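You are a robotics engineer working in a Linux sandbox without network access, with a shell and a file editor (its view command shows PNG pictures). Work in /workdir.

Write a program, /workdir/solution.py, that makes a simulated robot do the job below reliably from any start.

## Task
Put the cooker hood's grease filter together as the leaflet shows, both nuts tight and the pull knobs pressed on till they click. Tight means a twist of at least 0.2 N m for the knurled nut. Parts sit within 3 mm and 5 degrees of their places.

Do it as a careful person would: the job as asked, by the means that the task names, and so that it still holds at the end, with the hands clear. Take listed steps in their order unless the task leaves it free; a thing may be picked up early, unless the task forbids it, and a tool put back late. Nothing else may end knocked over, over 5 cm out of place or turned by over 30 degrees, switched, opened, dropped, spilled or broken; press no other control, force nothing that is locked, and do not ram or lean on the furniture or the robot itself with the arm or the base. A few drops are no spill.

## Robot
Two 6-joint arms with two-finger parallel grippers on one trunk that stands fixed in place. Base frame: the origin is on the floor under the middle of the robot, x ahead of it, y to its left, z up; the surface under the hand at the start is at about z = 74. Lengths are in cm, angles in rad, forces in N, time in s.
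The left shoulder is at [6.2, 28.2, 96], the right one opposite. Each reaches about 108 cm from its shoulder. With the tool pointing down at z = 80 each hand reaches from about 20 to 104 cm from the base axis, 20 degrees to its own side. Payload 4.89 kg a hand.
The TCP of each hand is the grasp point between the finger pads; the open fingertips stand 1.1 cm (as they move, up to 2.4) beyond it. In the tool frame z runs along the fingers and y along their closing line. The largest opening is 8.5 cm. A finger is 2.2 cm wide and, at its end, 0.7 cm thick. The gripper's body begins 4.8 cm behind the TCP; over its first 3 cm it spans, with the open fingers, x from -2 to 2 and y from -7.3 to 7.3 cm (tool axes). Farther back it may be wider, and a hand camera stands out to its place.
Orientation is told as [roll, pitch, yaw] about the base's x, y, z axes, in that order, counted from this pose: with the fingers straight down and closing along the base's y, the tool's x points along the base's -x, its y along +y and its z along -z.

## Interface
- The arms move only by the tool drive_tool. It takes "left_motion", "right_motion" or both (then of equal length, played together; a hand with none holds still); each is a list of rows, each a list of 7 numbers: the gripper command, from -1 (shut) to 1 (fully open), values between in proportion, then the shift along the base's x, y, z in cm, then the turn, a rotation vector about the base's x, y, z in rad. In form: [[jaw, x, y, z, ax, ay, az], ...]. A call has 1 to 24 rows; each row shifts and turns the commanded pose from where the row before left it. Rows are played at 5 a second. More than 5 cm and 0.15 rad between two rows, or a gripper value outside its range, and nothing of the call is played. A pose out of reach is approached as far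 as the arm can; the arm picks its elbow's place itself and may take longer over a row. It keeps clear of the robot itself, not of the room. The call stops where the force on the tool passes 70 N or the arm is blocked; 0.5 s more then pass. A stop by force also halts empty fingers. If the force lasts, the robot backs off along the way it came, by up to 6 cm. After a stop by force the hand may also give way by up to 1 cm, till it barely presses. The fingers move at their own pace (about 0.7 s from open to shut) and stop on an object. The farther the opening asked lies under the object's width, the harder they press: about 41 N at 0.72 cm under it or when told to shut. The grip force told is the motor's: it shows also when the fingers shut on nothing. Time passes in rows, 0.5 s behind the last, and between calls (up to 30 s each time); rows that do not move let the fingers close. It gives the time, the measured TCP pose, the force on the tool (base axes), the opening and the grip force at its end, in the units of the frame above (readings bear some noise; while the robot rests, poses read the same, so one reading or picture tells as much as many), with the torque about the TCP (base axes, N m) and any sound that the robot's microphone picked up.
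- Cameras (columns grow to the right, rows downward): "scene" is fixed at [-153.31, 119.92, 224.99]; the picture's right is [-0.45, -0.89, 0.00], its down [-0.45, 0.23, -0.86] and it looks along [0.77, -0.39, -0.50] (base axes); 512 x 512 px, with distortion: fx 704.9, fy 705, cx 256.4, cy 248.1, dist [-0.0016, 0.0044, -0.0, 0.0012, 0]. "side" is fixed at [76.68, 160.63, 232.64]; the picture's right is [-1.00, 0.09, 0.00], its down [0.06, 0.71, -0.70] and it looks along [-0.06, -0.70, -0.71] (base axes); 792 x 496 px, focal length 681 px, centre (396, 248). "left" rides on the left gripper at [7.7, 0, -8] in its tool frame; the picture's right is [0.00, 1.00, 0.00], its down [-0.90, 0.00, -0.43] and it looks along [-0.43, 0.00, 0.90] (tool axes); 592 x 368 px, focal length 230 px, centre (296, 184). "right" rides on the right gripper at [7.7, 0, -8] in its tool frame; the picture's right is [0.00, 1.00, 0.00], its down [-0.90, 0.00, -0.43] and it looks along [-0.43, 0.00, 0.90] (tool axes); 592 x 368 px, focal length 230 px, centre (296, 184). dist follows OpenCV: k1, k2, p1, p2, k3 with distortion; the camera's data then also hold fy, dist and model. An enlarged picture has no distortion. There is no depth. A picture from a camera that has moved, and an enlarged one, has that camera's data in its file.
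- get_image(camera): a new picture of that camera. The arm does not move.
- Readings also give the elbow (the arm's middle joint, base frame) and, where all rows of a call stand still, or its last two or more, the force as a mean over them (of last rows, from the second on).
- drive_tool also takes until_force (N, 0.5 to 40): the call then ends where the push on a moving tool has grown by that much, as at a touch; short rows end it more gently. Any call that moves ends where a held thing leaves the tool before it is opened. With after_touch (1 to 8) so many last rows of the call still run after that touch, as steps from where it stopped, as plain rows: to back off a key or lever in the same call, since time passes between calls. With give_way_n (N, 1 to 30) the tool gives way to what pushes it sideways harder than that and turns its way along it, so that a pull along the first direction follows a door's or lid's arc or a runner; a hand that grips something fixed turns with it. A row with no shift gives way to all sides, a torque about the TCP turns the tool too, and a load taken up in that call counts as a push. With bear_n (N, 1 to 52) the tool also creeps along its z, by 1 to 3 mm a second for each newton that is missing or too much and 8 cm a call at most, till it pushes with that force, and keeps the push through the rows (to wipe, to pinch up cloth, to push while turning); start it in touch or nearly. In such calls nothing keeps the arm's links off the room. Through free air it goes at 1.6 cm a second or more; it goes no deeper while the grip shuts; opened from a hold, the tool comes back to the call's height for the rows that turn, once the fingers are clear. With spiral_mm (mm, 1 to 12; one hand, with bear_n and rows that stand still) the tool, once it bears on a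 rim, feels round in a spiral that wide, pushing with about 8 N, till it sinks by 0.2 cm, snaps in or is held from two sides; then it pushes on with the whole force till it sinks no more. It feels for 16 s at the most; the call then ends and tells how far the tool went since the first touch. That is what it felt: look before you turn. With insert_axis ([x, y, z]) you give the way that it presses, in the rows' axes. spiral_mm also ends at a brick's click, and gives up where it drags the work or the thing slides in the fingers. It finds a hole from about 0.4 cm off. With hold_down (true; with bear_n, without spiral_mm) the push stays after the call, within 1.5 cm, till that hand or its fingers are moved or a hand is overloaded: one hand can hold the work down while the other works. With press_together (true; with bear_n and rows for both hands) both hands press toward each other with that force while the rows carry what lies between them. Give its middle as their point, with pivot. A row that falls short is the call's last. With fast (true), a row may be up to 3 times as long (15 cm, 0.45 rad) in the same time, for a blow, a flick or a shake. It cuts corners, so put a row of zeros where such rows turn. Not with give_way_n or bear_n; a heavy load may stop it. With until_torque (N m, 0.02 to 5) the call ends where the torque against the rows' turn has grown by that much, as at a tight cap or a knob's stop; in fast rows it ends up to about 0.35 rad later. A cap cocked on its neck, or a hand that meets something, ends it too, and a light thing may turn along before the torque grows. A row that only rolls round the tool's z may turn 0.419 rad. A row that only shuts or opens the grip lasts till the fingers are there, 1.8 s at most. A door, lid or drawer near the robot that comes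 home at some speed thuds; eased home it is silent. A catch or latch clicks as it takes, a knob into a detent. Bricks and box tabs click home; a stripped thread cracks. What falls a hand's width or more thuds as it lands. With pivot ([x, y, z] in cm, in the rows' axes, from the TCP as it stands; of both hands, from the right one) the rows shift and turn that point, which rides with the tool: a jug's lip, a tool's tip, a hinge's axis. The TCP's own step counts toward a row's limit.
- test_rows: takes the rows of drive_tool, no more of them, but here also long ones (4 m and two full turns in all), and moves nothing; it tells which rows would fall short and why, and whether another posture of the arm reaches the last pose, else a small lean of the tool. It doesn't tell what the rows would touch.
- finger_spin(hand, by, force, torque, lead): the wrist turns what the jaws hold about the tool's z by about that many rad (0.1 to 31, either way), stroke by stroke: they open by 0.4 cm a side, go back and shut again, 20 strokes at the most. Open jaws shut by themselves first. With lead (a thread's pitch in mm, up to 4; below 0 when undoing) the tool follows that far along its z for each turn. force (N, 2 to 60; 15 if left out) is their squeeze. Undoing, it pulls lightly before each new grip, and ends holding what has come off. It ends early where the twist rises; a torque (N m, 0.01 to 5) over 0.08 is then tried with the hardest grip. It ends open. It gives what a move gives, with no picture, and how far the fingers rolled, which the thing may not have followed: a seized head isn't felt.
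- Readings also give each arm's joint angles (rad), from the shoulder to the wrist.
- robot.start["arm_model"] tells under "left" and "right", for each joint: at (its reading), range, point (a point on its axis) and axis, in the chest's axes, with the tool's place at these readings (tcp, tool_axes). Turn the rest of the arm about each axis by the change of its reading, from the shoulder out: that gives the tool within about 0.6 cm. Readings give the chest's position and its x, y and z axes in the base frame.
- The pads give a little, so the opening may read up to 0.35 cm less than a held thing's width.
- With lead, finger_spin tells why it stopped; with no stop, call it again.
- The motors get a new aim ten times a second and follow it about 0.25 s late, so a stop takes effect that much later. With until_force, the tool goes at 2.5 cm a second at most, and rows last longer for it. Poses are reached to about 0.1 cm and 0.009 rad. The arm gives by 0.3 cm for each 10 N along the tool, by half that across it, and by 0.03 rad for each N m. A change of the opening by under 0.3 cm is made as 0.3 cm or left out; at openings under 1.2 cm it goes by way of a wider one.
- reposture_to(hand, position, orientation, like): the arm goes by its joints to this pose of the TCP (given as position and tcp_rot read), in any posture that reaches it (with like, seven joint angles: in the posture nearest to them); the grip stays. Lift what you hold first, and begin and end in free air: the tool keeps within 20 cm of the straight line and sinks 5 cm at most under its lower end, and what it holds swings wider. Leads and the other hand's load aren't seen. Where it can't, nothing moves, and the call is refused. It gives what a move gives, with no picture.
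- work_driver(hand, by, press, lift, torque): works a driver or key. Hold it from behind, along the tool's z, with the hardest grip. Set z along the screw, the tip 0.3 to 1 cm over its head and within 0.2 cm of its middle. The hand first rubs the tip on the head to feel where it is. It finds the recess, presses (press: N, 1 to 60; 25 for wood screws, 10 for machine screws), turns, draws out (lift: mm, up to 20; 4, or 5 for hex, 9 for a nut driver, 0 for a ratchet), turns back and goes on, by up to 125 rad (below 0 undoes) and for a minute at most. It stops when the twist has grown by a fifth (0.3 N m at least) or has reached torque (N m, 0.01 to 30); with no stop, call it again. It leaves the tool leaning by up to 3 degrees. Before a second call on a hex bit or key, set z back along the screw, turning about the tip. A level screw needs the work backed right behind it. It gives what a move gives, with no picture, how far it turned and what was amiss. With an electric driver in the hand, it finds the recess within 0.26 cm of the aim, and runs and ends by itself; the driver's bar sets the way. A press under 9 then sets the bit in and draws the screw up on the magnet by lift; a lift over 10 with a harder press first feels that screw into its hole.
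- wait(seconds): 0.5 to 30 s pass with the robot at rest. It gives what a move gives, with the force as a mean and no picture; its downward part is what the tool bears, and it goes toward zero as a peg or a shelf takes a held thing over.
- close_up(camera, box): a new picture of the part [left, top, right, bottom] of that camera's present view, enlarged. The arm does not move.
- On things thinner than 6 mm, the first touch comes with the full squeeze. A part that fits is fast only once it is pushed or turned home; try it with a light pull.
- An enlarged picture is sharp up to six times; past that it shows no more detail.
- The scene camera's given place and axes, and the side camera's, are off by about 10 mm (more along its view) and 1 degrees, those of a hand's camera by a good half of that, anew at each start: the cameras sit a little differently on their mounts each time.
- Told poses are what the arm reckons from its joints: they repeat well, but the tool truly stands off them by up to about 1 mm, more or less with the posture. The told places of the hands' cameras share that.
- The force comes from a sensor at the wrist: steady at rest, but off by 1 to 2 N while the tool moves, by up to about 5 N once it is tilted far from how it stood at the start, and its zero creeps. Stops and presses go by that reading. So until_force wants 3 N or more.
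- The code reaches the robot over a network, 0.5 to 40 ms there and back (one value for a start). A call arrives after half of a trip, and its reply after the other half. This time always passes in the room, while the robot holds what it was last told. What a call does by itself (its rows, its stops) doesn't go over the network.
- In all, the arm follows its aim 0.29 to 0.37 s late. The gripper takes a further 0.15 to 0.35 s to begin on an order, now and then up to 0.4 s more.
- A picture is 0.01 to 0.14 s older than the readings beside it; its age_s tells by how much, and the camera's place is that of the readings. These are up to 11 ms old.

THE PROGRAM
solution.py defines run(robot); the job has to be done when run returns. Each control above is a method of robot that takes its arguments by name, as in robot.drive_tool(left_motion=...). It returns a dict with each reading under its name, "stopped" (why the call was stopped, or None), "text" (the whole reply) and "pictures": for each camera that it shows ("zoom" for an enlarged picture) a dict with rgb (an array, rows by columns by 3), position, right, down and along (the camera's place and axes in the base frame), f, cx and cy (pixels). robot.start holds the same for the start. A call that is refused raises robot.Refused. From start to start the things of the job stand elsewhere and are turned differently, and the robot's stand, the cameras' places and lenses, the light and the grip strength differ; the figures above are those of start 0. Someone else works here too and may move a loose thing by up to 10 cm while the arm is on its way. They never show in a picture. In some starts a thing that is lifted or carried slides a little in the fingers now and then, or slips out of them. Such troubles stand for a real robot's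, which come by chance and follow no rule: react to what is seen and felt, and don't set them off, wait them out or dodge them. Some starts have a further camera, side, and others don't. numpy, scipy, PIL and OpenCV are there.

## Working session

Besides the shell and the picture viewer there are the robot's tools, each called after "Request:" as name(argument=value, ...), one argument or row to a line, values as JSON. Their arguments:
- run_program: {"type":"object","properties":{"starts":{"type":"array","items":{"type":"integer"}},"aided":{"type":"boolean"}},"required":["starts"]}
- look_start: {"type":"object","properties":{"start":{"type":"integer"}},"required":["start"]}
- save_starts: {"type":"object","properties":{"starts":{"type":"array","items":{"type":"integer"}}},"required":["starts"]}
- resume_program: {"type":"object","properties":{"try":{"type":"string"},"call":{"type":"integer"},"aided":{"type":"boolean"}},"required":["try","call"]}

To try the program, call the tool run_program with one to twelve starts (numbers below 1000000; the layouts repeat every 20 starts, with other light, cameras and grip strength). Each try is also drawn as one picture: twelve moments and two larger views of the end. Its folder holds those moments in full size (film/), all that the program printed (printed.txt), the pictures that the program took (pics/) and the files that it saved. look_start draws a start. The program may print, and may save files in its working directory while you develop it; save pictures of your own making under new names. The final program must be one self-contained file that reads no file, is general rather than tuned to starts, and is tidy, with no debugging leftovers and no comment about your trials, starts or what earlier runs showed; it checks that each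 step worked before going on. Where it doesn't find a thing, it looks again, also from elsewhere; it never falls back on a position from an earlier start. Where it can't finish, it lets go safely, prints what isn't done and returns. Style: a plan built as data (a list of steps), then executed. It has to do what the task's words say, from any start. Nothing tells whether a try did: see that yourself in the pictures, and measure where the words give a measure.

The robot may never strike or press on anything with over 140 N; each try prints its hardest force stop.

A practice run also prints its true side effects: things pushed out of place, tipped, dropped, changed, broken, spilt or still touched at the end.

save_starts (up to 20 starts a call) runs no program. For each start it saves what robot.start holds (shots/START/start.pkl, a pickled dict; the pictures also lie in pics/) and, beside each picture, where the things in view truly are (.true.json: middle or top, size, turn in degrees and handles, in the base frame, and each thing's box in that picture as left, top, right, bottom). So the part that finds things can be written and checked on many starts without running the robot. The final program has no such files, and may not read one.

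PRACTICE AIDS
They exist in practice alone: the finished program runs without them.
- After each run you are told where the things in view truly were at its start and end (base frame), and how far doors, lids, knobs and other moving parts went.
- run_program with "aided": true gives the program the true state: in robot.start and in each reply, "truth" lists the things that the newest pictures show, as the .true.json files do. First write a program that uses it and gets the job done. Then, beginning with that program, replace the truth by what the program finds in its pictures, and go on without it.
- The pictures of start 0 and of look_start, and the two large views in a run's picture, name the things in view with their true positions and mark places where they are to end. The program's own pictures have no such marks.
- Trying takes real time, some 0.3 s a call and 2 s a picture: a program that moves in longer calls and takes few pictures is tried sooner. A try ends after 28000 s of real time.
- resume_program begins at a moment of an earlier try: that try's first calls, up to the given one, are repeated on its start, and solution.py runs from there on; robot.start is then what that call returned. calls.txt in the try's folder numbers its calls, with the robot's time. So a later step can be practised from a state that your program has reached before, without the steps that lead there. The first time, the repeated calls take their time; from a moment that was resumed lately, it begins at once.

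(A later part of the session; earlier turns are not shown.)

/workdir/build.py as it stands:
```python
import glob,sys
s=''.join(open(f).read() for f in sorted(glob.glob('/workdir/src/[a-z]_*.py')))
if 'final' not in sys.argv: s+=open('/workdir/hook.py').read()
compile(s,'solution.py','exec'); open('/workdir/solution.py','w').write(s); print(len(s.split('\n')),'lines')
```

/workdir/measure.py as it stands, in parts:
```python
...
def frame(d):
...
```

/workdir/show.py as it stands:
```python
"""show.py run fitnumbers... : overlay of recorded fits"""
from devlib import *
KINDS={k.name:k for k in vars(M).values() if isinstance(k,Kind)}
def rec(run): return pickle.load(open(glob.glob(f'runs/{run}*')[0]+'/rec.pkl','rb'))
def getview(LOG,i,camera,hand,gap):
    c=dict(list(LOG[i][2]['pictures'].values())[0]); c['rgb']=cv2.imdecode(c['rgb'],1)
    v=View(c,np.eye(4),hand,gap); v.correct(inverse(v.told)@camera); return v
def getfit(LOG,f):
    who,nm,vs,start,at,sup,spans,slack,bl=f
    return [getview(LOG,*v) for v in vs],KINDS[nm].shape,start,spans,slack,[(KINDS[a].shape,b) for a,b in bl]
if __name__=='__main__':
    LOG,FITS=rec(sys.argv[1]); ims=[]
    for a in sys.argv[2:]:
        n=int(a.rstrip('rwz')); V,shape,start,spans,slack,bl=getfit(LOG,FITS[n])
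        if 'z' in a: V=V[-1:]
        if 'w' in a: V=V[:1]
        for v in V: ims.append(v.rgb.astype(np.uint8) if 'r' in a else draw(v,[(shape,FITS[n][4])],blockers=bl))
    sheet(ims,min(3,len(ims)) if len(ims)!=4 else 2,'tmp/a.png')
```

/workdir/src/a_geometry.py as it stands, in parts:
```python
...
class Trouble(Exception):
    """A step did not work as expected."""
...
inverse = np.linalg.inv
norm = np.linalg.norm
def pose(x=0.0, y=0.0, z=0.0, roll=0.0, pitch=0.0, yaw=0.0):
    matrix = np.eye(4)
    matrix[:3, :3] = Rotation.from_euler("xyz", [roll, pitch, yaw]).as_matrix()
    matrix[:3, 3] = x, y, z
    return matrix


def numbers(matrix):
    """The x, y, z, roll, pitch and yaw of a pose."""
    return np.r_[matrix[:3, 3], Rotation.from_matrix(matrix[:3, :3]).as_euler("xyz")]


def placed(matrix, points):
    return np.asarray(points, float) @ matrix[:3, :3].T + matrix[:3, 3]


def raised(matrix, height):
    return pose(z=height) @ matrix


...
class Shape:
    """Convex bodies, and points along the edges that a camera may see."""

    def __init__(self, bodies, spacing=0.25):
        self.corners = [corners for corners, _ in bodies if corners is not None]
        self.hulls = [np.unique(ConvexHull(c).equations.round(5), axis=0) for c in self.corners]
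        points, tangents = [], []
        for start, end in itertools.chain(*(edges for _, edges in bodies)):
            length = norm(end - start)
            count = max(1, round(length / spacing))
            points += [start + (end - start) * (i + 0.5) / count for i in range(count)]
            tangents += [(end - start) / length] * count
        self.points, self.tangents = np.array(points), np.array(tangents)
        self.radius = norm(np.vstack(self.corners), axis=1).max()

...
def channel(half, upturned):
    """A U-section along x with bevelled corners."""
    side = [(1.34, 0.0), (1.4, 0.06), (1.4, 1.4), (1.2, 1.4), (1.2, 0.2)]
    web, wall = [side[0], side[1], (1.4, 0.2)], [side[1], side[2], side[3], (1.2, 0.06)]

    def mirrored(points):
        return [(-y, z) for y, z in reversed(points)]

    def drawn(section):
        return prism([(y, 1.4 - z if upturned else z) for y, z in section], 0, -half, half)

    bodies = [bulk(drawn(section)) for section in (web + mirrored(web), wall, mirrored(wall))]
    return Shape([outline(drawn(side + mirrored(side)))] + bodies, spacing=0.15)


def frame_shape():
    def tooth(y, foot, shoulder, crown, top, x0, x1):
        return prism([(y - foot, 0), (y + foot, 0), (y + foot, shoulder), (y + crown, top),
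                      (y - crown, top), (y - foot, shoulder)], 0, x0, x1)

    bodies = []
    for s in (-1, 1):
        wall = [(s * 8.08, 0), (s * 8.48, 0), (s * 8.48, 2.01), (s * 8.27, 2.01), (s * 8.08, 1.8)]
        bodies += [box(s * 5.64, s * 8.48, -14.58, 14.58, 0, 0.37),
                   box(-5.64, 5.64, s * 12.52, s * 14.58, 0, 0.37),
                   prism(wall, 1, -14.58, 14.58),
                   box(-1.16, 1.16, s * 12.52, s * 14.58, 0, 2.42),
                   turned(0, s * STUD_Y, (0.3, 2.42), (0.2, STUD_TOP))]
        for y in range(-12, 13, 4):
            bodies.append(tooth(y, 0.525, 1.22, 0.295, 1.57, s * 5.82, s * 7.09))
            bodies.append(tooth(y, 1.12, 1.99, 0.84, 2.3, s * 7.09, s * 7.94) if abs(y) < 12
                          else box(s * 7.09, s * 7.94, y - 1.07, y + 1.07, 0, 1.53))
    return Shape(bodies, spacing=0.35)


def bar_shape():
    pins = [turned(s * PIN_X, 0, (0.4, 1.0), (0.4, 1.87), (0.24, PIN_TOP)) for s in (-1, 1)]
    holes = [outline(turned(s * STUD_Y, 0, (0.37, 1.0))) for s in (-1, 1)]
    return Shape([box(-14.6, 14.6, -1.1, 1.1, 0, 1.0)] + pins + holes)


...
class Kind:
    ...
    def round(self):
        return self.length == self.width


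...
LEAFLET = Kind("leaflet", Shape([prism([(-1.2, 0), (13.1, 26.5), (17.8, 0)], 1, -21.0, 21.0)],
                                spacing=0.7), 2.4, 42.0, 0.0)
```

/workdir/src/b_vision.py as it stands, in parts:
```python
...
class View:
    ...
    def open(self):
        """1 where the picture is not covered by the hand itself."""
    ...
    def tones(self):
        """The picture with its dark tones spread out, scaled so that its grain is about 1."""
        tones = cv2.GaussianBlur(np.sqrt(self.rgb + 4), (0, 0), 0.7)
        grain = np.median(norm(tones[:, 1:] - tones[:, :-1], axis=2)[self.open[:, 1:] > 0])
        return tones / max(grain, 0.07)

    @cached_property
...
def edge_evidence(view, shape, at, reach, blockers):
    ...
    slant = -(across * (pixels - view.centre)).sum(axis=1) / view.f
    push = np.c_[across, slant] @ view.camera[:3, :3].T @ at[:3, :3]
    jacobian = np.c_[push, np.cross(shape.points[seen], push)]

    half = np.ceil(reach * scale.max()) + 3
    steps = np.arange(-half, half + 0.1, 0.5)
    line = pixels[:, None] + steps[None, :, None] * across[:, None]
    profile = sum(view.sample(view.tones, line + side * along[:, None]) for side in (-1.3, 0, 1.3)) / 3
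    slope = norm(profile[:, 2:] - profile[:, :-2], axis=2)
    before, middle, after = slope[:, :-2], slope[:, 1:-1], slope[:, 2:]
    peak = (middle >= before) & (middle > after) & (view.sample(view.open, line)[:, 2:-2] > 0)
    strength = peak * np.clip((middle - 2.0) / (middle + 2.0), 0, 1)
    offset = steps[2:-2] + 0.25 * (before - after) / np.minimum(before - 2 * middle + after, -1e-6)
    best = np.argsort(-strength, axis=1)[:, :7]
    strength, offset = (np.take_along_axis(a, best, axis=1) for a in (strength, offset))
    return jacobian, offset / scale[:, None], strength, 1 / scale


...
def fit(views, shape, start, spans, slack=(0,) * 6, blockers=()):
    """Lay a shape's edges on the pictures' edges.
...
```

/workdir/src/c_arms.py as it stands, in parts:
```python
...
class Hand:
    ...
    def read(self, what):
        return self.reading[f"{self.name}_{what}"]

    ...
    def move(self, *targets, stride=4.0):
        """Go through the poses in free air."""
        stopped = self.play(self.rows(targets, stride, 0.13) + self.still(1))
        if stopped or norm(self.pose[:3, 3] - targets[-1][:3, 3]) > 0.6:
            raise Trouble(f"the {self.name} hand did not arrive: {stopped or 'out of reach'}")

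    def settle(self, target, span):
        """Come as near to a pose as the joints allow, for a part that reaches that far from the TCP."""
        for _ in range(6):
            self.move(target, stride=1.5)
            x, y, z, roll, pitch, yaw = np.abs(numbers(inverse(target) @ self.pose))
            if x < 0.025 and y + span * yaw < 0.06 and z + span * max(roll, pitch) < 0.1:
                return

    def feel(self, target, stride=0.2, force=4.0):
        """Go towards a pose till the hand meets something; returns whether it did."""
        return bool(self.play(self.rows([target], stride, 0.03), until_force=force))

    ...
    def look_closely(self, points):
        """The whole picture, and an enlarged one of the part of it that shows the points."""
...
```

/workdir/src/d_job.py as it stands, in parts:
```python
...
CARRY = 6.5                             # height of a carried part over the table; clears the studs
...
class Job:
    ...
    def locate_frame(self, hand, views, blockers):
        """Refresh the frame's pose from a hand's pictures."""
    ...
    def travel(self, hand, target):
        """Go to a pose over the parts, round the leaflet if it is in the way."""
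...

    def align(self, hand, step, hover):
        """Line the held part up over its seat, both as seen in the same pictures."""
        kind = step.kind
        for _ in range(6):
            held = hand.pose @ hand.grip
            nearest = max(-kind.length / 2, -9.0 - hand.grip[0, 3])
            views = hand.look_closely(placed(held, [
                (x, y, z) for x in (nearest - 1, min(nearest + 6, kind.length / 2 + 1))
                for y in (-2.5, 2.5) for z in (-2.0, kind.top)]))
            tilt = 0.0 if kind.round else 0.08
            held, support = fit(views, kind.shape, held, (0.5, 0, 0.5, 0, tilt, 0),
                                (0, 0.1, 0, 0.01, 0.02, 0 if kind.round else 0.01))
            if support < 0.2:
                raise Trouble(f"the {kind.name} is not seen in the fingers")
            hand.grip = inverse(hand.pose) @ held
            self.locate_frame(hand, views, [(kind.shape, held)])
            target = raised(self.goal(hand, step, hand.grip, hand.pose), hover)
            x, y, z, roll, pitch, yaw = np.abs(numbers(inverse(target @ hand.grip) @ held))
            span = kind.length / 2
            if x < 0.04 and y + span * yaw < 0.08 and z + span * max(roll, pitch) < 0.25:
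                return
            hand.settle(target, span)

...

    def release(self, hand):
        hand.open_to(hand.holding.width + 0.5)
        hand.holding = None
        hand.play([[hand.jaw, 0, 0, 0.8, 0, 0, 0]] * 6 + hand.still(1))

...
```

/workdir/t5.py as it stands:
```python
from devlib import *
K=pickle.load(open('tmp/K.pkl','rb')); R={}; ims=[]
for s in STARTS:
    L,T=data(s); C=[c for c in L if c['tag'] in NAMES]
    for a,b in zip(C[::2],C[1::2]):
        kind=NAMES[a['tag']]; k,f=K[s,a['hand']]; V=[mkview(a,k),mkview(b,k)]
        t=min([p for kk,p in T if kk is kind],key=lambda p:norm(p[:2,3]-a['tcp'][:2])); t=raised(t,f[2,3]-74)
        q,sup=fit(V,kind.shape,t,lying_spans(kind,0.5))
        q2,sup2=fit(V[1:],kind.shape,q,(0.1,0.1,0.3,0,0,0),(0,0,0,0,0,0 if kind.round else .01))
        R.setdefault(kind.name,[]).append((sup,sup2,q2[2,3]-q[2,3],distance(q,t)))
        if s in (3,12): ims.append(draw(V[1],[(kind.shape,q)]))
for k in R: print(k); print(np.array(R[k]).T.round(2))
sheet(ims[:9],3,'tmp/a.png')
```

View /workdir/tmp/a.png

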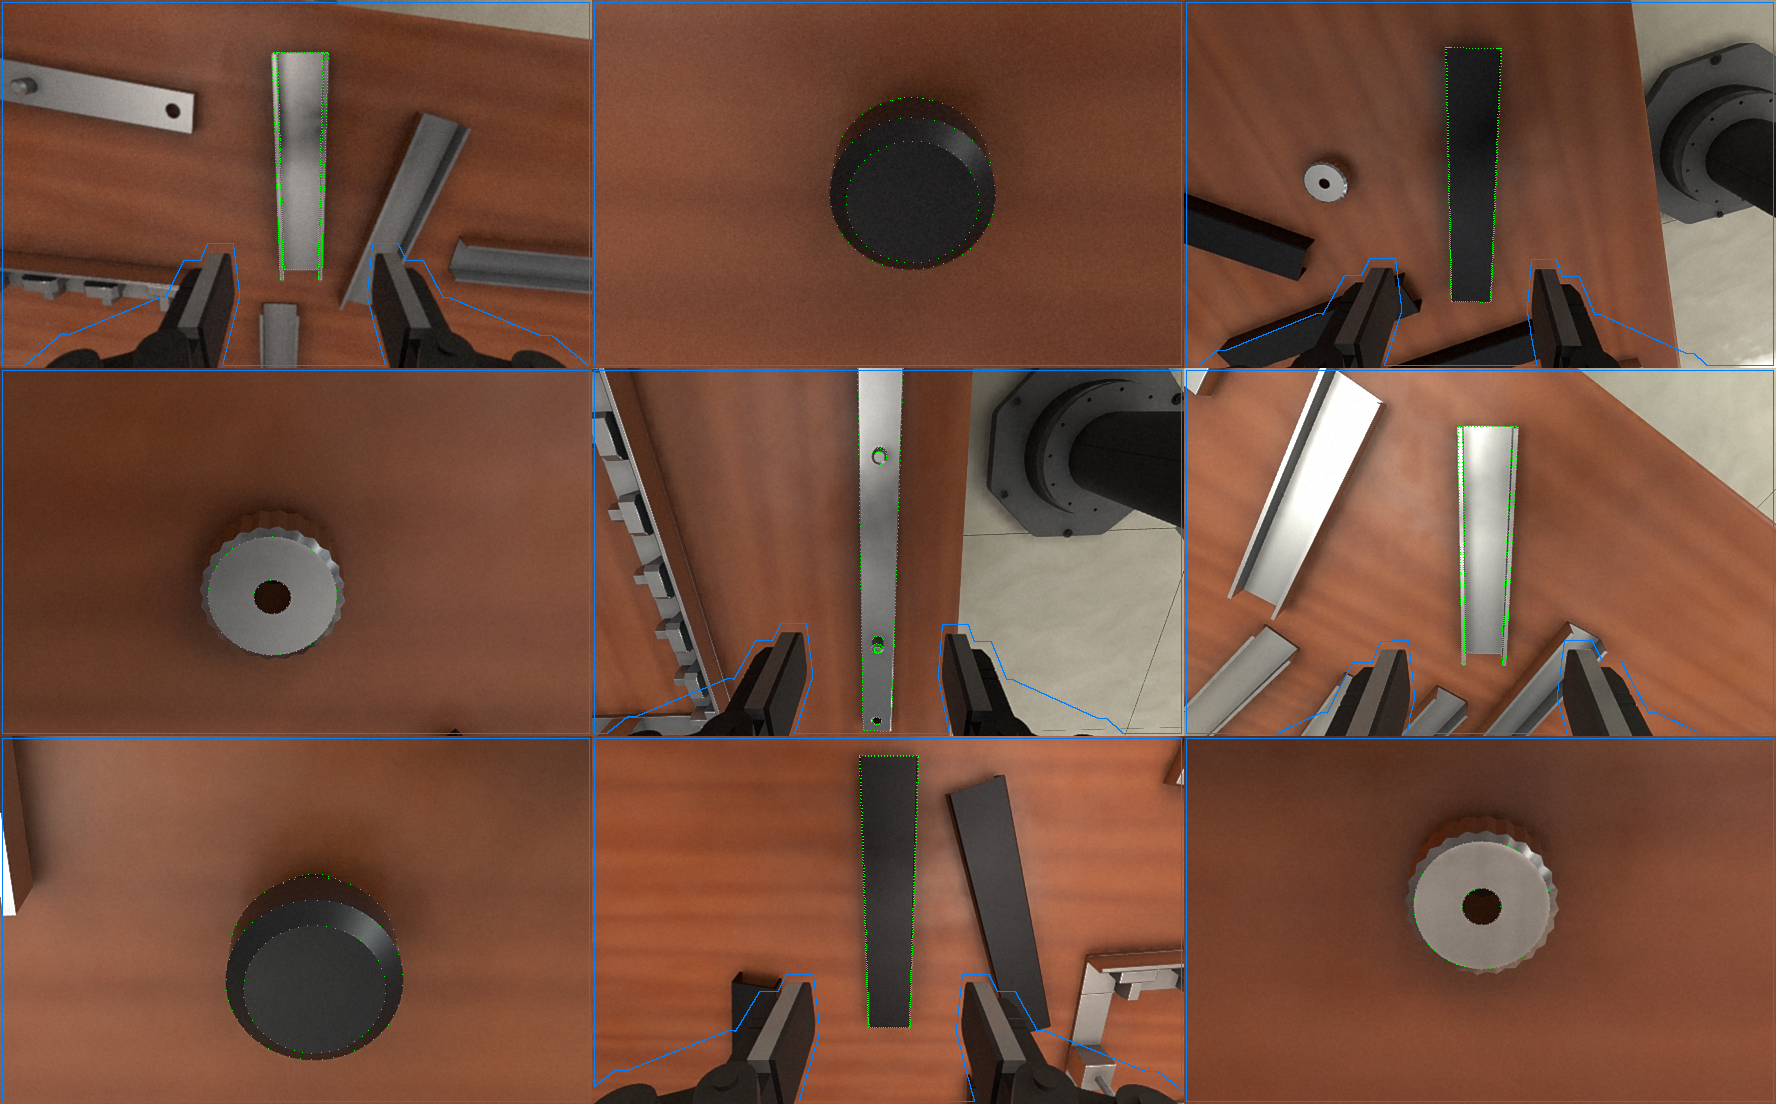

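```bash
cd /workdir; sed -i 's/^    if s in (3,12).*$//; /if s in (3,12)/d; /^sheet(ims/d' t5.py; sed -i 's/print(k); print(np.array(R\[k\]).T.round(2))/print(k,np.array(R[k]).T[2].round(2),"sup",np.array(R[k]).T[:2].min(1).round(2))/' t5.py
python3 - <<'EOF'
s=open('src/b_vision.py').read()
s=s.replace('''        """The picture with its dark tones spread out, scaled so that its grain is about 1."""
        tones = cv2.GaussianBlur(np.sqrt(self.rgb + 4), (0, 0), 0.7)
        grain = np.median(norm(tones[:, 1:] - tones[:, :-1], axis=2)[self.open[:, 1:] > 0])
        return tones / max(grain, 0.07)
''','''        """The smoothed picture, and in a fourth channel the size of its grain."""
        tones = cv2.GaussianBlur(self.rgb, (0, 0), 0.7)
        level = np.sqrt(cv2.blur(tones.mean(axis=2), (5, 5)) + 4)
        steps = norm(tones[:, 1:] - tones[:, :-1], axis=2) / level[:, 1:]
        return np.dstack([tones, level * max(np.median(steps[self.open[:, 1:] > 0]), 0.14)])
''')
s=s.replace('''    slope = norm(profile[:, 2:] - profile[:, :-2], axis=2)
''','''    slope, grain = norm(profile[:, 2:, :3] - profile[:, :-2, :3], axis=2), 2 * profile[:, 2:-2, 3]
''').replace("np.clip((middle - 2.0) / (middle + 2.0), 0, 1)","np.clip((middle - grain) / (middle + grain + 1e-6), 0, 1)")
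open('src/b_vision.py','w').write(s)
EOF
python3 t5.py
python3 - <<'EOF'
s=open('src/a_geometry.py').read()
s=s.replace("def __init__(self, bodies, spacing=0.25):","def __init__(self, bodies, density=3.0):").replace("count = max(1, round(length / spacing))","count = max(1, round(density * np.sqrt(length)))")
s=s.replace("+ bodies, spacing=0.15)","+ bodies, density=7.0)").replace("Shape(bodies, spacing=0.35)","Shape(bodies, density=3.5)").replace("+ pins + holes)","+ pins + holes, density=6.0)").replace("spacing=0.7)","density=8.0)")
open('src/a_geometry.py','w').write(s)
EOF
python3 t5.py
```

```text
trough [0.08 0.17 0.2  0.1  0.18 0.1  0.08 0.18 0.1  0.18] sup [0.42 0.41]
knob [0.03 0.03 0.06 0.03 0.04 0.04 0.02 0.06 0.04 0.01] sup [0.49 0.49]
baffle [0.38 0.04 0.05 0.09 0.04 0.03 0.06 0.06 0.04 0.05] sup [0.55 0.11]
nut [ 0.03 -0.02 -0.04  0.04 -0.03 -0.01 -0.02 -0.   -0.01 -0.04] sup [0.68 0.69]
bar [-0.02 -0.02 -0.07 -0.   -0.02  0.03 -0.01  0.02 -0.02 -0.02] sup [0.51 0.46]
trough [0.08 0.14 0.13 0.08 0.13 0.09 0.08 0.14 0.08 0.15] sup [0.43 0.52]
knob [0.03 0.03 0.06 0.03 0.04 0.04 0.02 0.06 0.04 0.01] sup [0.49 0.49]
baffle [0.07 0.02 0.05 0.05 0.03 0.01 0.05 0.04 0.03 0.04] sup [0.55 0.53]
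nut [ 0.03 -0.02 -0.04  0.04 -0.03 -0.01 -0.02 -0.   -0.01 -0.04] sup [0.68 0.69]
bar [ 0.04  0.01 -0.01  0.05  0.02  0.05  0.01  0.05  0.02  0.  ] sup [0.51 0.49]
```

```bash
cd /workdir; python3 - <<'EOF'
s=open('src/d_job.py').read()
i=s.index("    def align(self"); j=s.index("    def release(self")
s=s[:i]+'''    def look_at_grip(self, hand, reach):
        """Measure how the part sits in the fingers, and the frame below it; False if it is not seen."""
        kind, held = hand.holding, hand.pose @ hand.grip
        nearest = max(-kind.length / 2, -9.0 - hand.grip[0, 3])
        views = hand.look_closely(placed(held, [
            (x, y, z) for x in (nearest - 1, min(nearest + 6, kind.length / 2 + 1))
            for y in (-2.5, 2.5) for z in (-2.0, kind.top)]))
        held, support = fit(views, kind.shape, held, (reach, 0, reach, 0, 0 if kind.round else reach / 6, 0),
                            (0, 0.1, 0, 0.01, 0.02, 0 if kind.round else 0.01))
        if support > 0.25:
            hand.grip = inverse(hand.pose) @ held
            self.locate_frame(hand, views, [(kind.shape, held)])
        return support > 0.25

    def align(self, hand, step, hover):
        """Line the held part up over its seat, both as seen in the same pictures."""
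        span = step.kind.length / 2
        for _ in range(4):
            hand.settle(raised(self.goal(hand, step, hand.grip, hand.pose), hover), span)
            if not self.look_at_grip(hand, 0.1):
                return False
            target = raised(self.goal(hand, step, hand.grip, hand.pose), hover)
            x, y, z, roll, pitch, yaw = np.abs(numbers(inverse(target @ hand.grip) @ hand.pose @ hand.grip))
            if x < 0.045 and y + span * yaw < 0.09 and z + span * max(roll, pitch) < 0.25:
                break
        return True

    def insert(self, hand, step):
        hover = step.gate + 0.6 - step.seat[2, 3]
        for _ in range(5):
            goal = self.goal(hand, step, hand.grip, hand.pose)
            self.travel(hand, raised(goal @ pose(x=-4.0), CARRY - step.seat[2, 3]))
            if not self.look_at_grip(hand, 0.7):
                raise Trouble(f"the {step.kind.name} is not seen in the fingers")
            self.travel(hand, raised(self.goal(hand, step, hand.grip, hand.pose), hover + 0.5))
            if self.align(hand, step, hover):
                above = hand.pose
                hand.feel(raised(above, -hover - 0.3), stride=0.15)
                depth = self.frame[2, 3] + step.gate - (hand.pose @ hand.grip)[2, 3]
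                if depth > (0.4 if step.kind.round else step.gate - step.seat[2, 3] - 0.3):
                    return
                hand.move(raised(above, 0.8), stride=1.0)
        raise Trouble(f"the {step.kind.name} does not go in")

'''+s[j:]
s=s.replace("hand.holding.width + 0.5","hand.holding.width + 0.45")
open('src/d_job.py','w').write(s)
EOF
python3 build.py
```

```text
1034 lines
```

Request:
run_program(
  starts=[0],
)

```text
start 0: the program ran to its end; ended at 325 s after 276 calls; force stops 0; side effects: trough is still touched; picture: runs/011_start0/film.png
truly, at the start (base frame, cm): filter frame middle [72.6, 5.0, 76.4], turned -90.0 degrees; grease trough middle [62.2, 24.6, 74.7], turned -97.0 degrees; grease trough middle [54.8, 37.7, 74.7], turned 12.0 degrees; grease trough middle [66.0, 42.6, 74.7], turned 129.0 degrees; grease trough middle [79.8, 24.4, 74.7], turned -89.0 degrees; grease trough middle [81.4, 35.2, 74.7], turned -87.0 degrees; grease trough middle [66.1, 54.6, 74.7], turned -109.0 degrees; baffle middle [70.5, -20.7, 74.7], turned -169.0 degrees; baffle middle [71.9, -41.9, 74.7], turned -32.0 degrees; baffle middle [62.5, -30.1, 74.7], turned 174.0 degrees; baffle middle [85.6, -8.0, 74.7], turned 170.0 degrees; baffle middle [82.2, -29.1, 74.7], turned -10.0 degrees; clamp bar middle [58.4, -4.9, 75.0], turned -89.0 degrees; knurled nut middle [92.6, -12.1, 74.7], turned 148.0 degrees; pull knob middle [86.3, 17.0, 75.4], turned -85.0 degrees; knurled nut middle [89.0, -37.4, 74.7], turned -46.0 degrees
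truly, at the end (base frame, cm): filter frame middle [72.6, 5.0, 76.4], turned -90.0 degrees; grease trough middle [72.6, 11.1, 75.1], turned -91.0 degrees; grease trough middle [72.6, 15.1, 75.1], turned 90.0 degrees; grease trough middle [72.6, 7.0, 75.1], turned 89.0 degrees; grease trough middle [79.8, 24.4, 74.7], turned -89.0 degrees; grease trough middle [81.4, 35.2, 74.7], turned -87.0 degrees; grease trough middle [72.6, 3.0, 77.9], turned -90.0 degrees; baffle middle [70.5, -20.7, 74.7], turned -169.0 degrees; baffle middle [71.9, -41.9, 74.7], turned -32.0 degrees; baffle middle [62.5, -30.1, 74.7], turned 174.0 degrees; baffle middle [85.6, -8.0, 74.7], turned 170.0 degrees; baffle middle [82.2, -29.1, 74.7], turned -10.0 degrees; clamp bar middle [58.4, -4.9, 75.0], turned -89.0 degrees; knurled nut middle [92.6, -12.1, 74.7], turned 148.0 degrees; pull knob middle [86.3, 17.0, 75.4], turned -85.0 degrees; knurled nut middle [89.0, -37.4, 74.7], turned -46.0 degrees
trough at +10 support 0.49 off 0.06 [ 0.001  0.04   0.015  0.002 -0.002  0.001]
trough at +6 support 0.53 off 0.08 [-0.004 -0.054  0.032  0.001 -0.001 -0.002]
trough at +2 support 0.55 off 0.07 [ 0.062 -0.011  0.014  0.003 -0.001 -0.001]
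trough at -2: the trough does not go in
trough at -2: there is no room to lay the trough down
trough at -2: there is no room to lay the trough down
trough at -2: there is no room to lay the trough down
trough at -2: there is no room to lay the trough down
trough at -2: there is no room to lay the trough down
Traceback (most recent call last):
  File "solution.py", line 1031, in run
    try: _run(_Rec(robot))
         ~~~~^^^^^^^^^^^^^
  File "solution.py", line 982, in run
    job.let_go()
    ~~~~~~~~~~^^
  File "solution.py", line 958, in let_go
    self.set_down(hand)
    ~~~~~~~~~~~~~^^^^^^
  File "solution.py", line 860, in set_down
    raise Trouble(f"there is no room to lay the {kind.name} down")
<run_path>.Trouble: there is no room to lay the trough down
```

```bash
cd /workdir; grep -A34 "PRINT trough at +2" runs/011_start0/dev.txt | tail -26 | cut -c1-200
```

```text
198 t=254 move<settle<pick l [66.02, 54.6, 77.12] [0.004, 0.002, -0.321] gap 4.41 F [-0.3, -0.5, 0.7] M [0.08, -0.03, 0.0]  
199 t=256 move<settle<pick l [66.12, 54.55, 77.11] [0.002, -0.007, -0.33] gap 4.41 F [-0.2, -0.6, 0.3] M [0.08, -0.02, -0.01]  
200 t=257 move<settle<pick l [66.01, 54.6, 77.0] [-0.007, 0.003, -0.33] gap 4.41 F [-0.2, -0.5, 0.1] M [0.07, -0.02, 0.0]  
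201 t=258 move<settle<pick l [66.18, 54.64, 77.11] [0.003, 0.002, -0.321] gap 4.41 F [0.0, -0.4, 0.0] M [0.06, 0.0, -0.01]  
202 t=259 move<settle<pick l [66.11, 54.53, 77.02] [0.004, 0.002, -0.33] gap 4.41 F [-0.5, -0.9, 0.4] M [0.12, -0.06, 0.0]  
203 t=261 open_to<pick<fetch l [66.01, 54.57, 77.02] [0.004, 0.0, -0.33] gap 2.81 F [-0.1, -0.7, 0.1] M [0.13, 0.0, -0.01]  
204 t=266 move<travel<insert l [68.48, 2.92, 83.55] [-0.002, -0.002, -0.012] gap 2.81 F [-0.3, -0.1, -0.7] M [0.02, -0.02, -0.01]  
   fit#68 look_at_grip trough sup 0.50 d [-0.112, -0.028, 0.406, -0.006, 0.052, -0.006] at [68.433, 2.887, 80.885, -0.008, 0.05, -0.018]
   fit#69 locate_frame frame sup 0.59 d [0.023, -0.04, -0.003, 0.0, 0.0, -0.001] at [72.547, 4.943, 73.946, 0.0, 0.0, -0.009]
207 t=268 move<travel<insert l [72.38, 2.96, 80.0] [0.0, -0.056, -0.004] gap 2.81 F [0.0, -0.6, 0.4] M [0.1, 0.02, 0.01]  
208 t=270 move<settle<align l [72.49, 3.01, 79.5] [0.004, -0.047, -0.003] gap 2.81 F [-0.3, -1.0, -0.1] M [0.15, -0.02, 0.01]  
209 t=271 move<settle<align l [72.44, 2.92, 79.51] [0.012, -0.052, -0.003] gap 2.81 F [-0.6, -1.1, -0.2] M [0.15, -0.06, 0.01]  
   fit#70 look_at_grip trough sup 0.49 d [-0.016, 0.031, 0.026, -0.004, -0.001, -0.001] at [72.511, 2.955, 76.873, 0.003, -0.0, -0.009]
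   fit#71 locate_frame frame sup 0.61 d [-0.03, 0.025, 0.041, 0.0, 0.0, 0.001] at [72.517, 4.968, 73.991, 0.0, 0.0, -0.009]
212 t=273 feel<insert<perform l [72.46, 2.92, 78.89] [0.01, -0.056, -0.003] gap 2.81 F [-0.2, -1.2, 0.7] M [0.13, -0.13, -0.01] stopped in row 8 (left hand): the force on the tool changed by as much a
213 t=274 move<insert<perform l [72.38, 2.96, 80.32] [0.016, -0.049, -0.003] gap 2.81 F [-0.6, -1.3, -0.9] M [0.19, -0.08, -0.01]  
214 t=276 move<travel<insert l [68.42, 2.97, 82.92] [0.004, -0.051, -0.003] gap 2.81 F [0.2, -1.3, -0.5] M [0.2, 0.03, 0.0]  
   fit#72 look_at_grip trough sup 0.58 d [0.02, -0.024, 0.012, -0.004, 0.0, 0.0] at [68.509, 2.959, 80.295, -0.009, 0.001, -0.01]
   fit#73 locate_frame frame sup 0.57 d [0.021, 0.007, -0.001, 0.0, 0.0, 0.0] at [72.538, 4.974, 73.948, 0.0, 0.0, -0.009]
217 t=279 move<travel<insert l [72.46, 2.93, 79.97] [0.01, -0.056, -0.003] gap 2.81 F [-0.3, -0.9, 0.1] M [0.13, -0.03, 0.01]  
218 t=280 move<settle<align l [72.39, 2.95, 79.4] [0.014, -0.047, -0.004] gap 2.81 F [-0.7, -0.8, -0.1] M [0.11, -0.09, 0.0]  
219 t=281 move<settle<align l [72.46, 2.93, 79.55] [0.017, -0.054, 0.001] gap 2.81 F [0.0, -1.3, 0.1] M [0.19, 0.02, 0.0]  
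220 t=282 move<settle<align l [72.46, 2.94, 79.44] [0.017, -0.054, 0.001] gap 2.81 F [-0.2, -1.0, 0.2] M [0.14, -0.01, 0.01]  
221 t=283 move<settle<align l [72.39, 3.01, 79.45] [0.009, -0.051, -0.007] gap 2.81 F [0.1, -1.2, -0.1] M [0.17, 0.03, 0.0]  
222 t=284 move<settle<align l [72.44, 2.96, 79.49] [0.014, -0.052, -0.002] gap 2.81 F [-0.1, -1.4, -0.6] M [0.2, 0.0, 0.02]  
   fit#74 look_at_grip trough sup 0.49 d [-0.002, 0.016, -0.008, -0.001, -0.001, 0.001] at [72.529, 2.992, 76.857, -0.0, -0.001, -0.008]
```

```bash
cd /workdir; grep -v "test\|PRINT" runs/011_start0/dev.txt | grep -B3 -A1 "feel<insert" | tail -22 | cut -c1-150; tail -22 runs/011_start0/dev.txt | grep "t=" | tail -1 | cut -c1-150; python3 show.py 011 68 68rz 70 70rz
```

```text
   fit#74 look_at_grip trough sup 0.49 d [-0.002, 0.016, -0.008, -0.001, -0.001, 0.001] at [72.529, 2.992, 76.857, -0.0, -0.001, -0.008]
   fit#75 locate_frame frame sup 0.60 d [0.003, 0.001, 0.002, 0.0, 0.0, 0.0] at [72.541, 4.976, 73.951, 0.0, 0.0, -0.009]
225 t=287 feel<insert<perform l [72.45, 2.94, 78.85] [0.012, -0.061, -0.002] gap 2.81 F [-0.5, -1.4, 0.7] M [0.19, -0.09, 0.0] stopped in row 8 (left 
226 t=288 move<insert<perform l [72.42, 3.0, 80.32] [0.01, -0.044, 0.0] gap 2.81 F [-0.5, -1.0, -0.4] M [0.14, -0.07, -0.02]  
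--
232 t=295 move<settle<align l [72.42, 2.95, 79.52] [0.007, -0.053, 0.0] gap 2.81 F [-0.4, -1.1, -0.3] M [0.16, -0.03, 0.01]  
   fit#78 look_at_grip trough sup 0.52 d [-0.018, -0.003, 0.009, -0.002, 0.002, -0.001] at [72.504, 2.948, 76.883, -0.007, -0.004, -0.007]
   fit#79 locate_frame frame sup 0.61 d [0.004, -0.006, 0.031, 0.0, 0.0, 0.0] at [72.537, 4.971, 73.98, 0.0, 0.0, -0.009]
235 t=297 feel<insert<perform l [72.44, 2.94, 78.88] [0.009, -0.056, 0.0] gap 2.81 F [-0.8, -0.6, 1.1] M [0.04, -0.15, -0.01] stopped in row 7 (left h
236 t=299 move<insert<perform l [72.46, 2.95, 80.27] [0.014, -0.047, 0.0] gap 2.81 F [-0.1, -1.2, -0.8] M [0.17, -0.01, 0.0]  
--
242 t=305 move<settle<align l [72.46, 2.92, 79.48] [0.014, -0.045, 0.0] gap 2.81 F [-0.6, -0.6, 0.4] M [0.09, -0.07, 0.01]  
   fit#82 look_at_grip trough sup 0.52 d [0.024, 0.025, 0.026, -0.001, -0.001, 0.0] at [72.521, 2.971, 76.865, -0.001, 0.0, -0.007]
   fit#83 locate_frame frame sup 0.62 d [0.015, 0.021, 0.034, 0.0, 0.0, 0.0] at [72.533, 4.981, 73.983, 0.0, 0.0, -0.009]
245 t=308 feel<insert<perform l [72.49, 2.91, 78.84] [0.012, -0.056, 0.0] gap 2.81 F [-0.3, -1.1, 0.3] M [0.13, -0.06, 0.0] stopped in row 8 (left han
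246 t=309 move<insert<perform l [72.41, 2.96, 80.29] [0.012, -0.037, 0.0] gap 2.81 F [-0.4, -1.0, -0.7] M [0.13, -0.05, 0.0]  
--
254 t=318 move<settle<align l [72.45, 2.94, 79.47] [0.021, -0.042, 0.0] gap 2.81 F [-0.4, -0.6, -0.4] M [0.09, -0.06, 0.0]  
   fit#86 look_at_grip trough sup 0.47 d [-0.008, 0.005, -0.008, -0.001, 0.001, -0.0] at [72.479, 2.988, 76.869, 0.004, 0.005, -0.007]
   fit#87 locate_frame frame sup 0.62 d [0.006, 0.013, 0.022, 0.0, 0.0, -0.0] at [72.524, 4.974, 73.971, 0.0, 0.0, -0.009]
257 t=322 feel<insert<perform l [72.44, 2.96, 77.75] [0.019, -0.038, 0.0] gap 2.81 F [0.2, -0.9, 1.3] M [0.12, 0.1, 0.01] stopped in row 15 (left hand
258 t=323 move<insert<perform l [72.41, 2.96, 80.26] [0.021, -0.04, 0.0] gap 2.81 F [-0.4, -1.4, -0.4] M [0.2, -0.04, 0.0]  
```

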